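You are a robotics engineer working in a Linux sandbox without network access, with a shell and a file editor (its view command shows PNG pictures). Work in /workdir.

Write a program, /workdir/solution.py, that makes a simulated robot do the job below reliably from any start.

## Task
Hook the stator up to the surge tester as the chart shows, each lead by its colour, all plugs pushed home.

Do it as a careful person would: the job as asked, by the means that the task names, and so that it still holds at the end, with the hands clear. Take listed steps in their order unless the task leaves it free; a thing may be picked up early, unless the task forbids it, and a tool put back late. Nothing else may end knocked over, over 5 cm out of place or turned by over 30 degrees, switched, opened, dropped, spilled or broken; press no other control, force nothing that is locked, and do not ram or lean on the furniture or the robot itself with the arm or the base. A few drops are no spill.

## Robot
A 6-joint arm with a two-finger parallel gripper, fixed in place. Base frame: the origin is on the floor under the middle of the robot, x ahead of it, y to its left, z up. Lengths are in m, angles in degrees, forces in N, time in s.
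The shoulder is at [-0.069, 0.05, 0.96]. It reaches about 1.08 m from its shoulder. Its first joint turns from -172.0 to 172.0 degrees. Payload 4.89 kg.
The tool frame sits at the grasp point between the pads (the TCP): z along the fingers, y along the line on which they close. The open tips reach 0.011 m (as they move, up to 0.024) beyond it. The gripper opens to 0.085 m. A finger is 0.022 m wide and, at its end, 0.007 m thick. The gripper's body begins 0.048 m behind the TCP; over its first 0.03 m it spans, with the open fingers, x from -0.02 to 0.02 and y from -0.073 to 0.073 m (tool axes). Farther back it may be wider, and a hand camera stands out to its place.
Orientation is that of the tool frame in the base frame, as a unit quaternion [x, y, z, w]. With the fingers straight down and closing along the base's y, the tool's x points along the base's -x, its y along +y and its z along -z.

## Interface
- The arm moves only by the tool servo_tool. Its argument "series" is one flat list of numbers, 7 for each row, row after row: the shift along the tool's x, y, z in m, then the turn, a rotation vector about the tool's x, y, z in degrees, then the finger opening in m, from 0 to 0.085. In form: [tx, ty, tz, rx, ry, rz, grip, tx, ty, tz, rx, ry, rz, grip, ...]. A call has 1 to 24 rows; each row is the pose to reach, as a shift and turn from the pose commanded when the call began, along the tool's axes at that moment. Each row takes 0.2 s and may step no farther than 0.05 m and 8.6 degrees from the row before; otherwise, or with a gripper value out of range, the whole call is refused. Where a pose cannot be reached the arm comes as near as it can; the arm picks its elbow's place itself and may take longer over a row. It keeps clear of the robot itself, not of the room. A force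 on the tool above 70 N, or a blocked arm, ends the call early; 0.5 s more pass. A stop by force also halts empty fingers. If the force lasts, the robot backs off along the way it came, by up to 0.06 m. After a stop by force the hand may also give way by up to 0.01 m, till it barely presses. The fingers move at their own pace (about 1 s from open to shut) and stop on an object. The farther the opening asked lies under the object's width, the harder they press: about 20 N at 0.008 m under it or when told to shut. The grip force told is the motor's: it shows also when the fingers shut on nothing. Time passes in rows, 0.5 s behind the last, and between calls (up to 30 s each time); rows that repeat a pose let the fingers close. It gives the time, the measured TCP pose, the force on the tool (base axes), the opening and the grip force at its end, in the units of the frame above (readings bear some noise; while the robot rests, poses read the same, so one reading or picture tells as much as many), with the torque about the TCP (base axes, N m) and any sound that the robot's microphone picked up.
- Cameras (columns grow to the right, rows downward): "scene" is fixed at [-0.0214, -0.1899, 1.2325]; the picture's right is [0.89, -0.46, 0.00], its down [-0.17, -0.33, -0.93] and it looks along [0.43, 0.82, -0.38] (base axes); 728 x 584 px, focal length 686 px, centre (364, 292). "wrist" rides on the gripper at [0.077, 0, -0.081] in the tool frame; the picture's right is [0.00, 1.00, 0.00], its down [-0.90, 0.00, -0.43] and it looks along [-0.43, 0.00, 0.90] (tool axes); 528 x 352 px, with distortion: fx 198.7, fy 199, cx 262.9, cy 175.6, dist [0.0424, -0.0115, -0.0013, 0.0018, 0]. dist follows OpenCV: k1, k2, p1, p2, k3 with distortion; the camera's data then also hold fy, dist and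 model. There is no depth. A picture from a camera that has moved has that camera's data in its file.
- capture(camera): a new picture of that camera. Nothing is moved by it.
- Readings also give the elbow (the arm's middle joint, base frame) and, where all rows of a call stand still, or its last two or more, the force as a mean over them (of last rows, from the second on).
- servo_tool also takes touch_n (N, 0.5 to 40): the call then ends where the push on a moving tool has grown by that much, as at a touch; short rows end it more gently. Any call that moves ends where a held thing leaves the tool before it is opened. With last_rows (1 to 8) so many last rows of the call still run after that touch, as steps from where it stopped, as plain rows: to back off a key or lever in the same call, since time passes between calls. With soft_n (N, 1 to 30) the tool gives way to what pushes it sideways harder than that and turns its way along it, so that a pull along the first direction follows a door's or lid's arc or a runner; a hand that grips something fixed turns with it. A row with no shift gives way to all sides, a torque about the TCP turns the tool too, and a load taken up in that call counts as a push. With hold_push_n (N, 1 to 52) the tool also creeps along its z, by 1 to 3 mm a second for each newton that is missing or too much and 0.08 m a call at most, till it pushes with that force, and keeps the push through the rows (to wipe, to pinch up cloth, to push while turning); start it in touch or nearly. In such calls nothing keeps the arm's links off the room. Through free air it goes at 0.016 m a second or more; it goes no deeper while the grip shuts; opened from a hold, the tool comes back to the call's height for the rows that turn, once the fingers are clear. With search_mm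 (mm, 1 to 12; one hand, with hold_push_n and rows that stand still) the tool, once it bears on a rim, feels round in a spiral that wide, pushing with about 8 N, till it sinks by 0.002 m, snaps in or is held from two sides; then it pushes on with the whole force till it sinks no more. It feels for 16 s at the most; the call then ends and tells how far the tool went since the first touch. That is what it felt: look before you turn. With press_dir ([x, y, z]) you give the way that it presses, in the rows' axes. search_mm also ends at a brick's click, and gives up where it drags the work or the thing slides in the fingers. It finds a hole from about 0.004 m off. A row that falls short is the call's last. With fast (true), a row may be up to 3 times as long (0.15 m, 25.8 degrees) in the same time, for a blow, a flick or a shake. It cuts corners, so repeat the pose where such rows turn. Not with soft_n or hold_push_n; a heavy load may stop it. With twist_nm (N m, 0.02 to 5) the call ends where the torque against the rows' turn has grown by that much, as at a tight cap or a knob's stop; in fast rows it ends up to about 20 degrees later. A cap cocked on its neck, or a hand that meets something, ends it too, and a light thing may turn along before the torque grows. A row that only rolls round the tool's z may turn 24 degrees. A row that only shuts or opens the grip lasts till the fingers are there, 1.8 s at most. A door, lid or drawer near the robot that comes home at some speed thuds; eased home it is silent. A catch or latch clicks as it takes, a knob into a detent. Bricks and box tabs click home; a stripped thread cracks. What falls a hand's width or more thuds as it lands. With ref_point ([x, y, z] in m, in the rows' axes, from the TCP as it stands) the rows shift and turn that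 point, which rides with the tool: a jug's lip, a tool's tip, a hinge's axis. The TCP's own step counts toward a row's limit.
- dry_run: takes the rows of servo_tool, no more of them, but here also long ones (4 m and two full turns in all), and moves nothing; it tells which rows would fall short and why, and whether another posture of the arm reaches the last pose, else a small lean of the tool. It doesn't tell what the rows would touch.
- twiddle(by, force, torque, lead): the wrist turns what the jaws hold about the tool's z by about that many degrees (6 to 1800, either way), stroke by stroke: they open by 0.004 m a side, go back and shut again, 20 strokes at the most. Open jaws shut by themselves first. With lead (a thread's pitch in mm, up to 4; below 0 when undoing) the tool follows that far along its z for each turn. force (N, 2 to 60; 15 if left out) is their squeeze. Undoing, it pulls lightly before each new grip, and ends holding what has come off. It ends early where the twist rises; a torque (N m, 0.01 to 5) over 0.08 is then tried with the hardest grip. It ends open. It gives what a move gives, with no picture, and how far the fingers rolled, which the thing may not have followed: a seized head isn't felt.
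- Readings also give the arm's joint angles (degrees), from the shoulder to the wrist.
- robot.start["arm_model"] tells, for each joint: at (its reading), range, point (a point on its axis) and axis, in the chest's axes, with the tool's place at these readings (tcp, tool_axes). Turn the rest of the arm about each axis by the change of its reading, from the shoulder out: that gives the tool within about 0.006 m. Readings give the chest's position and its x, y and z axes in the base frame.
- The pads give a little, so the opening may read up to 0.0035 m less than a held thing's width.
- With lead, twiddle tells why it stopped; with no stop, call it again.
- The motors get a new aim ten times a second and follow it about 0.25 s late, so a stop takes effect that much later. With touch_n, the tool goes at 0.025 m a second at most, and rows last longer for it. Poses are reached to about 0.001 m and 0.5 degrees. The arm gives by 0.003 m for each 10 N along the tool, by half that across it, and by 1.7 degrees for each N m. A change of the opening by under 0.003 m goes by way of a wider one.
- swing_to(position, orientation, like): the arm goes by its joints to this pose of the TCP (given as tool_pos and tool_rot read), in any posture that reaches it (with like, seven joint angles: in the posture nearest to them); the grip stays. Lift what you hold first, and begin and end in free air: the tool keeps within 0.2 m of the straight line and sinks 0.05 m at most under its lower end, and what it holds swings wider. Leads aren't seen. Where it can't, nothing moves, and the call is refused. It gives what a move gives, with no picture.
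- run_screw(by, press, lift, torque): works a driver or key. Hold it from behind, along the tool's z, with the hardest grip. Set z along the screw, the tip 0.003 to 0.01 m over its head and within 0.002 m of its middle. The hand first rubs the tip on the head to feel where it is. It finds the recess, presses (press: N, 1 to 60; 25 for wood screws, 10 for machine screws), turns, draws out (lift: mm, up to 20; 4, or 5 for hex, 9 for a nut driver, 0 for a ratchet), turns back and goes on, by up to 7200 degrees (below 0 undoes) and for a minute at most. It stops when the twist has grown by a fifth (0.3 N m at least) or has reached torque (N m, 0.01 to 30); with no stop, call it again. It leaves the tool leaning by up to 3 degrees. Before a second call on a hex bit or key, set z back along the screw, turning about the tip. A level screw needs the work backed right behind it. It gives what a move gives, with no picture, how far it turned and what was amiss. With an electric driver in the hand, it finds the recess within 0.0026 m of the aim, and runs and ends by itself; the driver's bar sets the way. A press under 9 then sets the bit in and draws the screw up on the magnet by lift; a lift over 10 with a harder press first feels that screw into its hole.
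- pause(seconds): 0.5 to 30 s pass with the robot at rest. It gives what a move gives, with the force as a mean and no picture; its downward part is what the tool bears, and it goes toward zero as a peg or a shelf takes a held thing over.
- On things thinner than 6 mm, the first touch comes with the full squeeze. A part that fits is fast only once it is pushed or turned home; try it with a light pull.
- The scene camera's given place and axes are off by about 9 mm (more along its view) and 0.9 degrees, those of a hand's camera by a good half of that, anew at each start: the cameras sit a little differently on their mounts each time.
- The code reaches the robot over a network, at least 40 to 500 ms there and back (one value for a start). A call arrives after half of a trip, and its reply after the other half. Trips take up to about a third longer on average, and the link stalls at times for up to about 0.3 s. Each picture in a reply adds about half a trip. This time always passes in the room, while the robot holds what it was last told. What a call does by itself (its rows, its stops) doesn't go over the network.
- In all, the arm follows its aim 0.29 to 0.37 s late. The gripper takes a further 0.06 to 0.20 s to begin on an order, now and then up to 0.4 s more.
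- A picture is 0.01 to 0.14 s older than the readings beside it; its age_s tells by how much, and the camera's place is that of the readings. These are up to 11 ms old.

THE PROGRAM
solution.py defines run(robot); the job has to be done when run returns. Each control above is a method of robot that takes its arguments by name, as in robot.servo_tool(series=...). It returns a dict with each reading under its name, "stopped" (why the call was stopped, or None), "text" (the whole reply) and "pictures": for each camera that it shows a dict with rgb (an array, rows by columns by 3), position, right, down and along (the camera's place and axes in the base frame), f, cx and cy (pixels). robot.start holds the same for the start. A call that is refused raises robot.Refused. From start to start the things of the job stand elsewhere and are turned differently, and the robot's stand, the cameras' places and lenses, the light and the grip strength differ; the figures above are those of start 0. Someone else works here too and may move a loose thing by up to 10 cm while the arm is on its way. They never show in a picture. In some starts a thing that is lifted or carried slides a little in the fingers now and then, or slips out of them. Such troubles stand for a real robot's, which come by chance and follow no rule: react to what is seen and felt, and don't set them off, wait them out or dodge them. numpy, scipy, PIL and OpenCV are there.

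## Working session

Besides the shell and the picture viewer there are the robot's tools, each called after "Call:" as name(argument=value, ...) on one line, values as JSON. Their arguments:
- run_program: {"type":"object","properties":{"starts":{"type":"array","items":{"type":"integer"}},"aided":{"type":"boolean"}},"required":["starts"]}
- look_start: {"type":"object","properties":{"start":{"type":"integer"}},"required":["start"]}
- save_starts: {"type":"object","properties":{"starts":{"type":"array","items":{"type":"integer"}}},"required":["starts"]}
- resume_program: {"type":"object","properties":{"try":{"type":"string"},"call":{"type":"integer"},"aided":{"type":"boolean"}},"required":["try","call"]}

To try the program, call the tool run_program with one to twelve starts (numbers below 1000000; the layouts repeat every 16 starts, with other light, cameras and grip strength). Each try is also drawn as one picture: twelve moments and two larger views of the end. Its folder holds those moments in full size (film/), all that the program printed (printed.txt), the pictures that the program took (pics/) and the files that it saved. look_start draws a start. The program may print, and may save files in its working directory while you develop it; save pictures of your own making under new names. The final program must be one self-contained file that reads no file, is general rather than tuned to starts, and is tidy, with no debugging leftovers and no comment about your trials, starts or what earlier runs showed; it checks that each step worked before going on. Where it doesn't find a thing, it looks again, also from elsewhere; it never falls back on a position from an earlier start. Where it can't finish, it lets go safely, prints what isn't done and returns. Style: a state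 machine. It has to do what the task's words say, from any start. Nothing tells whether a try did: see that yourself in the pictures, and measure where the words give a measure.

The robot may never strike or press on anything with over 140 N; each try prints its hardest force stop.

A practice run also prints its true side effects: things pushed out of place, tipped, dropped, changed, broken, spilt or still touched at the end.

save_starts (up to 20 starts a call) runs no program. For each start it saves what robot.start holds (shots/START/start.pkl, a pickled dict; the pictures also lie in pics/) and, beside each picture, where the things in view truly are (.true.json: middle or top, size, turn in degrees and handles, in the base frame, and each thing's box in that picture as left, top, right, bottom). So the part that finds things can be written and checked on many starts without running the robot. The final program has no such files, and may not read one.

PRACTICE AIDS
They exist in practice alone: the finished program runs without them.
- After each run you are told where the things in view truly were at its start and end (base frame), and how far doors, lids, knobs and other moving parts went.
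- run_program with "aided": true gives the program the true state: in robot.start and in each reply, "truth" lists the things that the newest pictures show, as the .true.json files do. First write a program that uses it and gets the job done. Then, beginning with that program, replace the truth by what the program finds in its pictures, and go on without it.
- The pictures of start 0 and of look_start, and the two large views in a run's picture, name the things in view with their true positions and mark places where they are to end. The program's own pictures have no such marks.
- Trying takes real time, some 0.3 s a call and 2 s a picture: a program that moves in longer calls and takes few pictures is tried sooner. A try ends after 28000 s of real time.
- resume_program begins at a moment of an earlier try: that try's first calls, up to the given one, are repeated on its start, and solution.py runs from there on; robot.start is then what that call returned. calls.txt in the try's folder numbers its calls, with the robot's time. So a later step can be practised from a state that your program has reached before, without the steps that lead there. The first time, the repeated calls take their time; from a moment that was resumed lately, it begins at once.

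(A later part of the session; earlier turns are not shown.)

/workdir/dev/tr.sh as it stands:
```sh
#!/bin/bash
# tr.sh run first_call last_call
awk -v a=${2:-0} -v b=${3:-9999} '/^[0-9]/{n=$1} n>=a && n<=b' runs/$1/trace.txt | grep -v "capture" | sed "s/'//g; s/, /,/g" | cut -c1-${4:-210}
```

View /workdir/tmp/m.png

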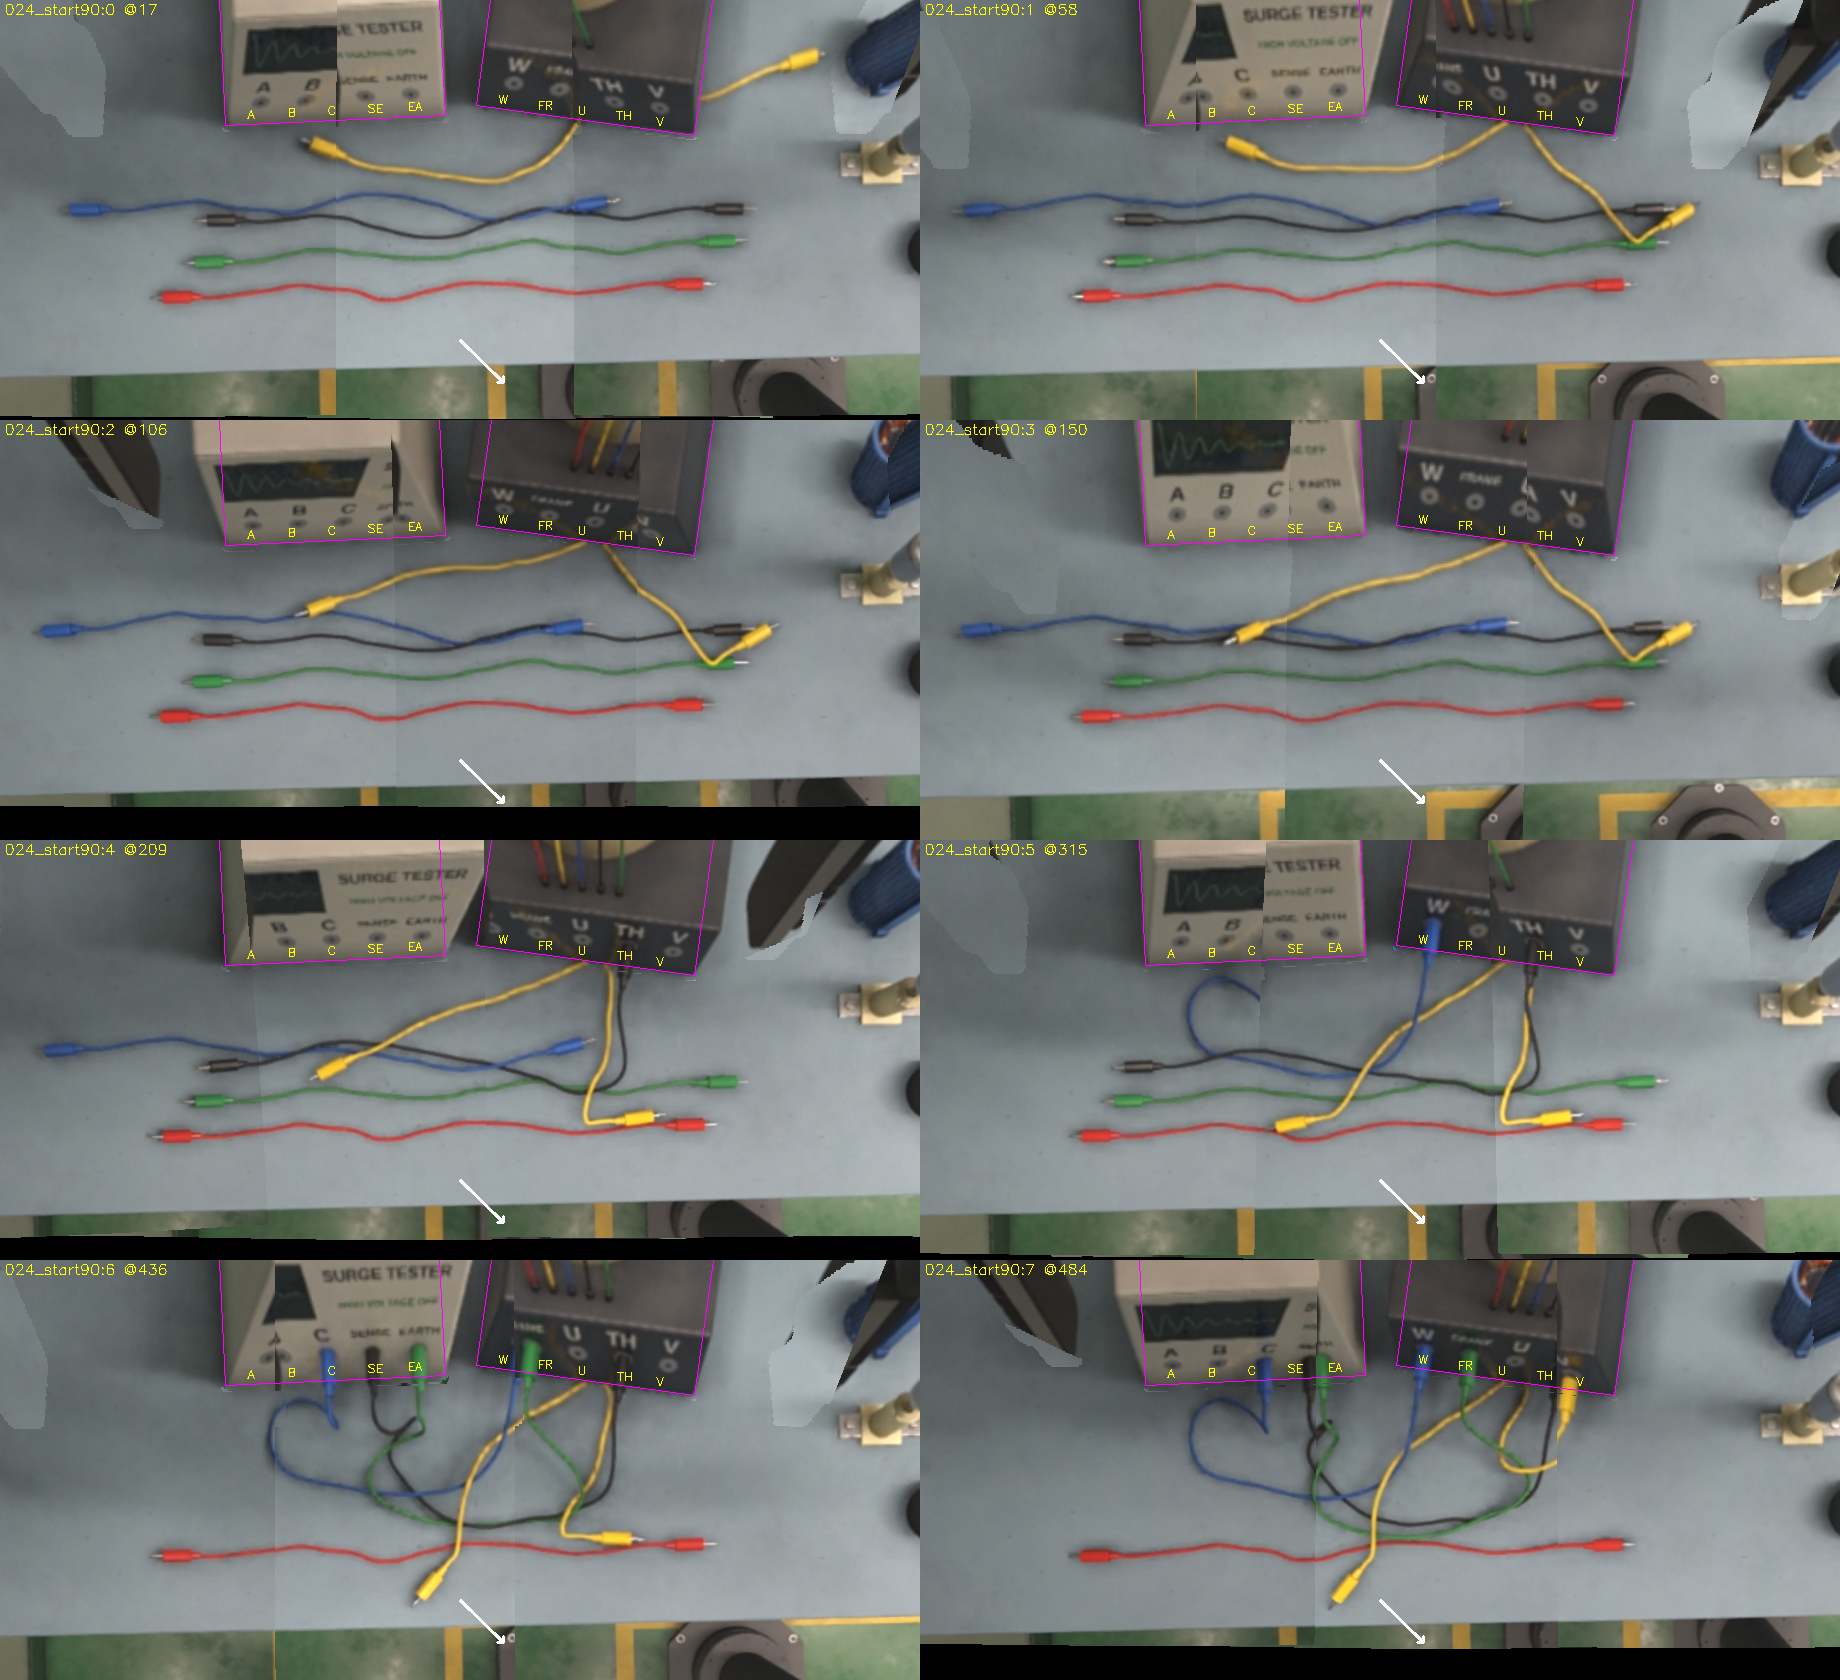

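```bash
cd /workdir && dev/tr.sh 024_start81 450 476 200; echo; dev/tr.sh 024_start90 458 483 200
```

```text
450 t1076.5 r4 {touch_n: 3} p[0.4247,-0.3605,0.7716] F[0.4,-0.5,0.6] w0.0243 g0.0 
451 t1078.8 r8 {touch_n: 2} p[0.4249,-0.3612,0.7663] F[-0.4,-0.3,0.3] w0.0243 g0.1 {stopped: stopped in row 7: the force on the tool changed by as much a}
452 t1080.1 r1  p[0.425,-0.3612,0.7671] F[0.1,0.1,0.5] w0.0243 g0.1 
# touch_down -> -0.0006
453 t1082.3 r3  p[0.425,-0.3613,0.7671] F[-0.1,-0.0,0.0] w0.0129 g33.7 
# ===== carry C blue cpu56
# way_round -> [P[0.4482,-0.4783,0.883] y-45 t31]
454 t1091.0 r16 {touch_n: 4} p[0.4487,-0.4789,0.8833] F[-0.6,-0.1,-1.1] w0.0129 g33.0 
# ===== sight_socket C blue cpu56
# is_in_place -> True
# ===== aim C blue cpu56
456 t1095.1 r4 {touch_n: 4} p[0.457,-0.4848,0.8238] F[0.3,0.1,-0.3] w0.0129 g34.1 
# refit -> [hold[-3.4,0.0,23.0] y0.0 t19.8,hold[-3.6,-0.0,23.2] y-0.2 t26.0,1.0]
# roll_at -> 0.0
458 t1100.0 r7 {touch_n: 4} p[0.4957,-0.5249,0.7997] F[-0.3,0.6,-0.8] w0.0129 g34.0 
459 t1101.3 r1  p[0.4984,-0.5275,0.8] F[0.5,-0.2,0.1] w0.0129 g33.8 
460 t1102.6 r1  p[0.4983,-0.5276,0.8] F[-0.4,-0.1,-0.3] w0.0129 g33.2 
461 t1103.8 r1  p[0.4993,-0.5267,0.7984] F[-0.4,-0.6,-0.2] w0.0129 g34.2 
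# ===== push_home C blue cpu56
462 t1105.7 r6 {touch_n: 3} p[0.5029,-0.5304,0.7974] F[-0.1,-0.1,-4.2] w0.0129 g34.1 {stopped: stopped in row 5: the force on the tool changed by as much a}
463 t1125.0 r5 {hold_push_n: 9,search_mm: 5,press_dir: [-0.9,-0.01,0.44]} p[0.5092,-0.5381,0.803] F[-4.5,5.4,0.0] w0.0129 g34.2 {the tool went since the first touch: [0.0025,-0.0039,0.0048]}
464 t1127.1 r5  p[0.5092,-0.5383,0.8038] F[-4.4,17.3,-6.0] w0.0129 g33.9 
465 t1129.0 r4  p[0.509,-0.5382,0.8037] F[4.1,9.1,-7.3] w0.0129 g33.7 
# press -> [False,hold[-3.6,-0.0,23.2] y-0.2 t26.0,hold[-3.7,0.6,27.9] y-0.8 t25.8]
# ===== back_off C blue cpu56
466 t1130.5 r7 {touch_n: 14} p[0.5075,-0.5359,0.804] F[-4.9,6.7,0.1] w0.0129 g34.2 {stopped: stopped in row 2: the force on the tool changed by as much a}
# ===== carry C blue cpu56
# way_round -> [P[0.4479,-0.4782,0.883] y-44 t31]
467 t1131.9 r7 {touch_n: 4} p[0.5078,-0.5359,0.8065] F[-2.4,3.8,4.5] w0.0129 g33.0 {stopped: stopped in row 1: the force on the tool changed by as much a}
# ===== give_back C blue cpu56
# ===== put_down C blue cpu56
# free_spot -> blue@[0.4319,-0.5611,0.7465] y-43.8 p0.0
# way_round -> [P[0.4221,-0.5516,0.8064] y-44 t20]
469 t1134.6 r6 {touch_n: 4} p[0.5073,-0.5362,0.8051] F[-1.8,2.2,0.1] w0.0129 g33.2 {stopped: stopped in row 2: the force on the tool changed by as much a}
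470 t1135.9 r14 {touch_n: 2.5} p[0.5076,-0.5362,0.8038] F[0.2,3.0,-3.1] w0.0129 g33.6 {stopped: stopped in row 2: the force on the tool changed by as much a}
# replace_plug -> blue@[0.516,-0.5453,0.7465] y-43.7 p0.0
471 t1138.4 r3  p[0.5076,-0.5362,0.8038] F[-0.0,0.2,-0.2] w0.0218 g0.0 
472 t1139.9 r2  p[0.5077,-0.5382,0.8419] F[0.7,-0.4,0.1] w0.0218 g0.0 
# ===== find_panels C blue cpu57
473 t1141.3 r2  p[0.5077,-0.5391,0.8991] F[-0.6,0.2,-1.1] w0.0218 g0.0 
474 t1143.6 r6  p[0.3175,-0.5287,0.9938] F[0.5,0.8,-1.0] w0.0851 g0.1 
# fit -> [tester,9,True,[0.5293,-0.5576,0.7798,-0.778,0.0005]]
# fit -> [stator,6,True,[0.3287,-0.6965,0.783,-0.7629,0.0014]]
# ===== scan C blue cpu61
476 t1150.2 r6  p[0.1137,-0.6464,0.961] F[0.0,0.6,-0.1] w0.0851 g0.0 

458 t1036.5 r1  p[0.3508,0.355,0.7697] F[-0.4,-0.1,-0.2] w0.0243 g0.1 
# touch_down -> 0.0029
459 t1038.8 r3  p[0.3508,0.355,0.7709] F[-0.2,0.1,-0.0] w0.0129 g41.7 
# ===== carry V yellow cpu60
# way_round -> [P[0.3851,0.3106,0.8848] y-9 t31]
460 t1045.2 r15 {touch_n: 4} p[0.3857,0.3094,0.8841] F[1.8,1.6,-0.8] w0.0129 g41.4 
# ===== sight_socket V yellow cpu60
# is_in_place -> True
# ===== aim V yellow cpu60
462 t1049.0 r4 {touch_n: 4} p[0.3947,0.31,0.8279] F[-0.6,0.5,-0.1] w0.0129 g41.5 
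# refit -> [hold[-2.8,0.0,24.8] y0.0 t24.2,hold[-3.2,-0.0,25.0] y0.3 t31.5,1.0]
# roll_at -> 0.0
464 t1053.8 r8 {touch_n: 4} p[0.4465,0.2995,0.8008] F[-0.5,0.3,0.2] w0.0129 g41.7 
465 t1055.0 r1  p[0.4505,0.3005,0.8016] F[0.3,-0.3,-0.3] w0.0129 g41.3 
466 t1056.3 r1  p[0.4516,0.3006,0.8015] F[0.1,-0.4,0.1] w0.0129 g41.7 
467 t1057.5 r1  p[0.4508,0.2997,0.8015] F[0.0,-0.2,0.4] w0.0129 g41.8 
# ===== push_home V yellow cpu61
468 t1059.6 r7 {touch_n: 3} p[0.4575,0.2986,0.8009] F[1.2,0.4,-1.1] w0.0129 g42.1 {stopped: stopped in row 6: the force on the tool changed by as much a}
469 t1078.1 r5 {hold_push_n: 9,search_mm: 5,press_dir: [-0.85,-0.0,0.52]} p[0.4658,0.2999,0.804] F[-7.0,0.8,0.7] w0.0129 g41.8 {the tool went since the first touch: [0.0052,0.0016,0.0029]}
470 t1080.1 r5  p[0.466,0.2999,0.8041] F[-13.6,-5.5,-4.8] w0.0129 g41.8 
471 t1082.0 r5  p[0.4676,0.299,0.8037] F[-15.0,-1.5,-2.8] w0.0129 g41.2 
472 t1083.9 r4  p[0.4675,0.2989,0.8032] F[-3.9,-0.6,-3.2] w0.0129 g41.2 
# press -> [False,hold[-3.2,-0.0,25.0] y0.3 t31.5,hold[-3.2,-0.5,26.7] y0.7 t30.3]
# ===== back_off V yellow cpu61
473 t1085.4 r7 {touch_n: 14} p[0.4633,0.2993,0.8037] F[-9.4,0.0,-2.1] w0.0129 g42.0 {stopped: stopped in row 3: the force on the tool changed by as much a}
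# ===== carry V yellow cpu61
# way_round -> [P[0.3847,0.3108,0.8848] y-9 t31]
474 t1086.7 r7 {touch_n: 4} p[0.4637,0.2992,0.8051] F[-4.3,0.3,0.1] w0.0129 g42.0 {stopped: stopped in row 1: the force on the tool changed by as much a}
# ===== give_back V yellow cpu61
# ===== put_down V yellow cpu61
# free_spot -> yellow@[0.4269,0.2842,0.7465] y-9.6 p0.0
# way_round -> [P[0.4118,0.2877,0.8051] y-10 t20]
476 t1089.1 r4 {touch_n: 4} p[0.4623,0.299,0.8052] F[-4.0,0.7,-0.1] w0.0129 g42.2 {stopped: stopped in row 2: the force on the tool changed by as much a}
477 t1090.4 r13 {touch_n: 2.5} p[0.4625,0.2993,0.8041] F[0.2,0.9,-2.6] w0.0129 g41.5 {stopped: stopped in row 2: the force on the tool changed by as much a}
# replace_plug -> yellow@[0.4782,0.2957,0.7465] y-9.5 p0.0
478 t1092.2 r3  p[0.4634,0.2981,0.8052] F[-0.2,0.3,-0.4] w0.0225 g0.1 
479 t1093.6 r2  p[0.4636,0.2983,0.8399] F[0.5,0.5,-0.5] w0.0225 g0.1 
# ===== find_panels V yellow cpu61
480 t1095.1 r2  p[0.4626,0.2987,0.8996] F[0.0,-0.3,-0.2] w0.0225 g0.1 
481 t1097.6 r7  p[0.3824,0.5377,0.994] F[0.5,-0.7,-0.6] w0.085 g0.0 
# fit -> [tester,7,True,[0.5154,0.6214,0.7796,0.0213,0.0001]]
# fit -> [stator,6,True,[0.51,0.3715,0.7817,-0.1589,0.0012]]
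# ===== scan V yellow cpu65
483 t1104.1 r4  p[0.4406,0.68,0.9582] F[-0.9,-0.5,0.4] w0.085 g0.1 
```

```bash
cd /workdir && cat src/p4_arm.py; sed -n 1,110p src/p2_panel.py
```

```text
# ---------------------------------------------------------------- the arm

class Pose:
    """A place of the TCP and the hand's yaw, tilt and roll there (see hand_axes)."""

    def __init__(self, place, yaw, tilt=0.0, roll=0.0):
        self.place, self.yaw, self.tilt, self.roll = np.array(place, float), yaw, tilt, roll
        self.axes = hand_axes(yaw, tilt, roll)

    @classmethod
    def from_axes(cls, place, axes):
        yaw, roll, pitch = Rotation.from_matrix(axes * (-1, 1, -1)).as_euler("ZXY")
        return cls(place, yaw, -pitch, roll)

    @classmethod
    def with_camera_at(cls, camera, yaw, tilt=0.0, roll=0.0):
        return cls(camera - hand_axes(yaw, tilt, roll) @ CAMERA_MOUNT, yaw, tilt, roll)

    def shifted(self, shift):
        return Pose(self.place + shift, self.yaw, self.tilt, self.roll)

    def raised_to(self, z):
        return self.shifted(max(z - self.place[2], 0.0) * UP)

    def carry(self, points):
        """Points of the tool frame in the base frame."""
        return points @ self.axes.T + self.place


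class Arm:
    """Moves, readings and pictures. Places are counted as the hand camera's data count them."""

    def __init__(self, robot):
        self.robot, self.model = robot, robot.start["arm_model"]
        self.chest = np.array(robot.start["chest position"])
        self.mount, self.offset = np.zeros(6), np.zeros(3)
        self.reply, self.sounds = robot.start, []
        self._read(robot.start)
        self.offset = robot.start["pictures"]["wrist"]["position"] - self.pose.carry(CAMERA_MOUNT)
        self._read(robot.start)
        self.grip = min(self.opening, 0.085)

    def _read(self, reply):
        self.pose = Pose.from_axes(reply["tool_pos"] + self.offset, Rotation.from_quat(reply["tool_rot"]).as_matrix())
        self.opening = reply["grip_width"]
        self.force = np.array(reply.get("mean force", reply["force"]))
        self.joints = rad(reply["joint angles"])
        if reply.get("heard"):
            self.sounds.append(str(reply["heard"]))

    def heard(self, sound):
        return any(sound in noise for noise in self.sounds)

    def _servo(self, rows, **options):
        """Run rows of (shift, turn) in the tool's axes; tells whether they all ran."""
        series = [float(value) for shift, rotvec in rows for value in (*shift, *np.degrees(rotvec), self.grip)]
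        self.reply = self.robot.servo_tool(series=series, **options)
        self._read(self.reply)
        return not self.reply["stopped"]

    def follow(self, goals, stride=0.04, **options):
        """Go straight from goal to goal; tells whether the last one was reached."""
        steps = []
        for start, goal in zip([self.pose] + goals, goals):
            steps += self.steps(start, goal, stride)
        base = self.pose
        for first in range(0, len(steps), 22):
            part = steps[first:first + 22]
            rows = [(base.axes.T @ (pose.place - base.place), turn_between(base.axes, pose.axes)) for pose in part]
            base = part[-1]
            if not self._servo(rows, **options) or np.linalg.norm(self.pose.place - base.place) > 0.012:
                return False
        return True

    def swing(self, goal):
        """Go to a pose in free air by the joints, where the straight way is barred."""
        joints = self.joints_at(goal)
        like = {} if joints is None else {"like": np.degrees(joints).tolist()}
        try:
            self.reply = self.robot.swing_to(position=(goal.place - self.offset).tolist(),
                                             orientation=Rotation.from_matrix(goal.axes).as_quat().tolist(), **like)
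        except self.robot.Refused:
            return False
        self._read(self.reply)
        return not self.reply["stopped"]

    def settle(self, goal, **options):
        """Go to a goal and take out what the arm falls short by."""
        for _ in range(3):
            if not self.follow([goal], 0.02, **options):
                return False
            if np.linalg.norm(self.pose.place - goal.place) < 0.0006:
                break
        return True

    def nudge(self, shift, stride=0.01, rest=0, **options):
        """Shift the commanded pose, whatever the tool bears on, then stand still for `rest` rows."""
        local = self.pose.axes.T @ shift
        count = min(int(np.linalg.norm(shift) / stride) + 1, 24 - rest)
        parts = list(np.arange(1, count + 1) / count) + [1.0] * rest
        return self._servo([(local * part, np.zeros(3)) for part in parts], **options)

        self.grip = opening
        self.nudge(np.zeros(3), rest=2)

    def look(self):
        """A view from the hand camera."""
        picture = self.robot.capture(camera="wrist")["pictures"]["wrist"]
        view = View(picture, self.mount, opening=self.opening)
        view.tool = self.pose.axes, view.told_place - self.pose.axes @ CAMERA_MOUNT
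        return view

    def _forward(self, joints):
        """The tool's axes and place at these joint angles, and how each joint moves it."""
        rotation, shift, lines = np.eye(3), self.chest.copy(), []
        for angle, point, axis in zip(joints - rad(self.model["at"]), self.model["point"], self.model["axis"]):
            lines.append((rotation @ point + shift, rotation @ axis))
            step = turn(np.multiply(axis, angle))
            rotation, shift = rotation @ step, shift + rotation @ (point - step @ point)
        place = rotation @ self.model["tcp"] + shift
        points, axes = np.array(lines).transpose(1, 0, 2)
        jacobian = np.hstack([np.cross(axes, place - points), 0.3 * axes]).T
        return rotation @ np.array(self.model["tool_axes"]).T, place, jacobian

    def joints_at(self, pose):
        """The joint angles for a pose in the working posture, or None if it is out of reach or near a joint's end."""
        bearing = np.arctan2(pose.place[1], pose.place[0]) - 0.2
        joints = np.r_[bearing, rad([25, 0, 90, 115, 90]), bearing - pose.yaw]
        low, high = rad(self.model["range"]).T + rad([[4, 4, 0, 14, 4, 4, 4], [-4, -4, 0, -4, -4, -4, -4]])
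        for _ in range(25):
            axes, place, jacobian = self._forward(joints)
            error = np.r_[pose.place - place, 0.3 * axes @ turn_between(axes, pose.axes)]
            if np.linalg.norm(error) < 0.0005:
                joints[6] = wrap(joints[6])
                return joints if low[6] <= joints[6] <= high[6] else None
            change = jacobian.T @ np.linalg.solve(jacobian @ jacobian.T + 1e-4 * np.eye(6), error)
            joints += change * min(1, 0.5 / np.abs(change).max())
            joints[:6] = np.clip(joints[:6], low[:6], high[:6])
        return None

    def reaches(self, pose):
        return self.joints_at(pose) is not None

    def steps(self, start, goal, stride):
        """Poses on the straight way from start to goal, turning the way round that the last joint allows."""
        yaw_change = wrap(goal.yaw - start.yaw)
        if abs(yaw_change) > rad(8) or np.linalg.norm(goal.place - start.place) > 0.1:
            first = self.joints if start is self.pose else self.joints_at(start)
            last = self.joints_at(goal)
            if first is not None and last is not None:
                about = (last[0] - last[6]) - (first[0] - first[6])
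                yaw_change = about + wrap(yaw_change - about)
        angles = np.array([yaw_change, goal.tilt - start.tilt, goal.roll - start.roll])
        shift = goal.place - start.place
        count = int(max(np.linalg.norm(shift) / stride, np.abs(angles).sum() / rad(8))) + 1
        return [Pose(start.place + shift * part, *((start.yaw, start.tilt, start.roll) + angles * part))
                for part in np.arange(1, count + 1) / count]


# ---------------------------------------------------------------- the two socket panels

PATCH_STEP = 0.0005
LABEL_RISE, LABEL_SIZE = 0.0205, (18, 39)


def ring_pattern(shades, step, blur):
    """A socket's look from the front; `shades` are those of the face, the ring and the hole."""
    fine = np.arange(-64, 65) * 0.00025
    radius = np.hypot(*np.meshgrid(fine, fine))
    pattern = np.select([radius < HOLE_RADIUS, radius < RING_RADIUS], shades[:0:-1], shades[0]).astype(np.float32)
    pattern = cv2.GaussianBlur(pattern, (0, 0), blur / 0.00025)
    half, stride = int(0.0112 / step), round(step / 0.00025)
    picks = 64 + stride * np.arange(-half, half + 1)
    return pattern[np.ix_(picks, picks)]


def peak_offset(before, at, after):
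    """Where the parabola through three neighbouring values has its top."""
    return 0.5 * (before - after) / min(before - 2 * at + after, -1e-9)


class Panel:
    """The front of a box with a row of five sockets.

    `pose` holds the middle socket's place, the yaw into it and the row's slope. `most_pull` is how hard a lead under
    the box may be pulled; `tower` is what stands on the box, as (front, back, half width, top).
    """

    def __init__(self, name, shades, most_pull, depth, height, tower=None):
        self.name, self.shades, self.most_pull = name, shades, most_pull
        self.blocks = [(0.0, depth, PANEL_WIDTH / 2, height)] + ([tower] if tower else [])
        self.pose, self.labels = None, None

    @property
    def yaw(self):
        return self.pose[3]

    def point(self, right, rise=0.0, pose=None):
        """Points on the face, to the right of the middle socket and above it."""
        pose = self.pose if pose is None else pose
        right, rise = np.asarray(right, float)[..., None], np.asarray(rise, float)[..., None]
        return pose[:3] - right * left_of(pose[3]) + (rise + right * pose[4]) * UP

    def socket(self, index):
        return self.point((index - 2) * SOCKET_PITCH)

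    def local(self, points):
        """How far points lie behind the face and to the left of its middle."""
        return (points - self.pose[:3]) @ heading(self.yaw), (points - self.pose[:3]) @ left_of(self.yaw)

    def is_raised(self):
        """Whether the box stands on something."""
        return self.pose[2] > BENCH_Z + SOCKET_HEIGHT + 0.001

    def distance(self, points):
        """How far points are from the box and from what stands on it."""
        ahead, aside = self.local(points)
        height = points[..., 2] - self.pose[2] + SOCKET_HEIGHT
        distances = []
        for front, back, half_width, top in self.blocks:
            beyond = np.stack([np.maximum(front - ahead, ahead - back), np.abs(aside) - half_width, height - top])
            distances.append(np.linalg.norm(np.maximum(beyond, 0), axis=0) + np.minimum(beyond.max(0), 0))
        return np.min(distances, 0)

    def outlines(self):
        """Points on the edges of the box and of what stands on it."""
        ahead = heading(self.yaw)
        return [np.array([self.point(right, height - SOCKET_HEIGHT) + depth * ahead
                          for right in np.linspace(-half_width, half_width, 5)
                          for depth in np.linspace(front, back, 5) for height in np.linspace(0, top, 3)])
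                for front, back, half_width, top in self.blocks]

    def marks(self, step, blur):
        """What can be told apart on the face, as (right, rise, pattern): the rings and, once seen, the labels."""
        rights = (np.arange(5) - 2) * SOCKET_PITCH
        ring = ring_pattern(self.shades, step, blur)
        marks = [(right, 0.0, ring) for right in rights]
        stride = round(step / PATCH_STEP)
        for right, label in zip(rights, self.labels or ()):
            smooth = cv2.GaussianBlur(label, (0, 0), max(0.5 * stride, 0.7 * blur / PATCH_STEP))
            rows, columns = (size // 2 % stride for size in label.shape)
            marks.append((right, LABEL_RISE, smooth[rows::stride, columns::stride]))
        return marks

    def patch(self, view, image, right, rise, half_size, outside=0.0):
        """A piece of the face as seen from the front, row 0 at the top."""
        rows, columns = np.mgrid[-half_size[0]:half_size[0] + 1, -half_size[1]:half_size[1] + 1] * PATCH_STEP
        return view.sample(image, self.point(right + columns, rise - rows), outside)

    def sight(self, view, window):
        """The marks that show in this view within `window` of their places, as (view, right, rise, pixel)."""
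        to_face = self.pose[:3] - view.place
        if to_face @ heading(self.yaw) < 0.35 * np.linalg.norm(to_face):
            return []
        grey = view.rgb.mean(2)
        hidden = view.hand_mask(2).astype(np.float32)
        margin, sightings = int(window / PATCH_STEP), []
        for right, rise, pattern in self.marks(PATCH_STEP, 0.75 * np.linalg.norm(to_face) / view.focal[0]):
            half_size = np.array(pattern.shape) // 2 + margin
            scores = cv2.matchTemplate(self.patch(view, grey, right, rise, half_size), pattern, cv2.TM_CCOEFF_NORMED)
            _, best, _, (column, row) = cv2.minMaxLoc(scores)
            if best < 0.84 or min(row, column) == 0 or max(row, column) == 2 * margin:
                continue
            seen_right = right + (column - margin + peak_offset(*scores[row, column - 1:column + 2])) * PATCH_STEP
            seen_rise = rise - (row - margin + peak_offset(*scores[row - 1:row + 2, column])) * PATCH_STEP
            if self.patch(view, hidden, seen_right, seen_rise, np.array(pattern.shape) // 2 - 4, 1.0).mean() < 0.02:
                sightings.append((view, right, rise, view.project(self.point(seen_right, seen_rise))))
```

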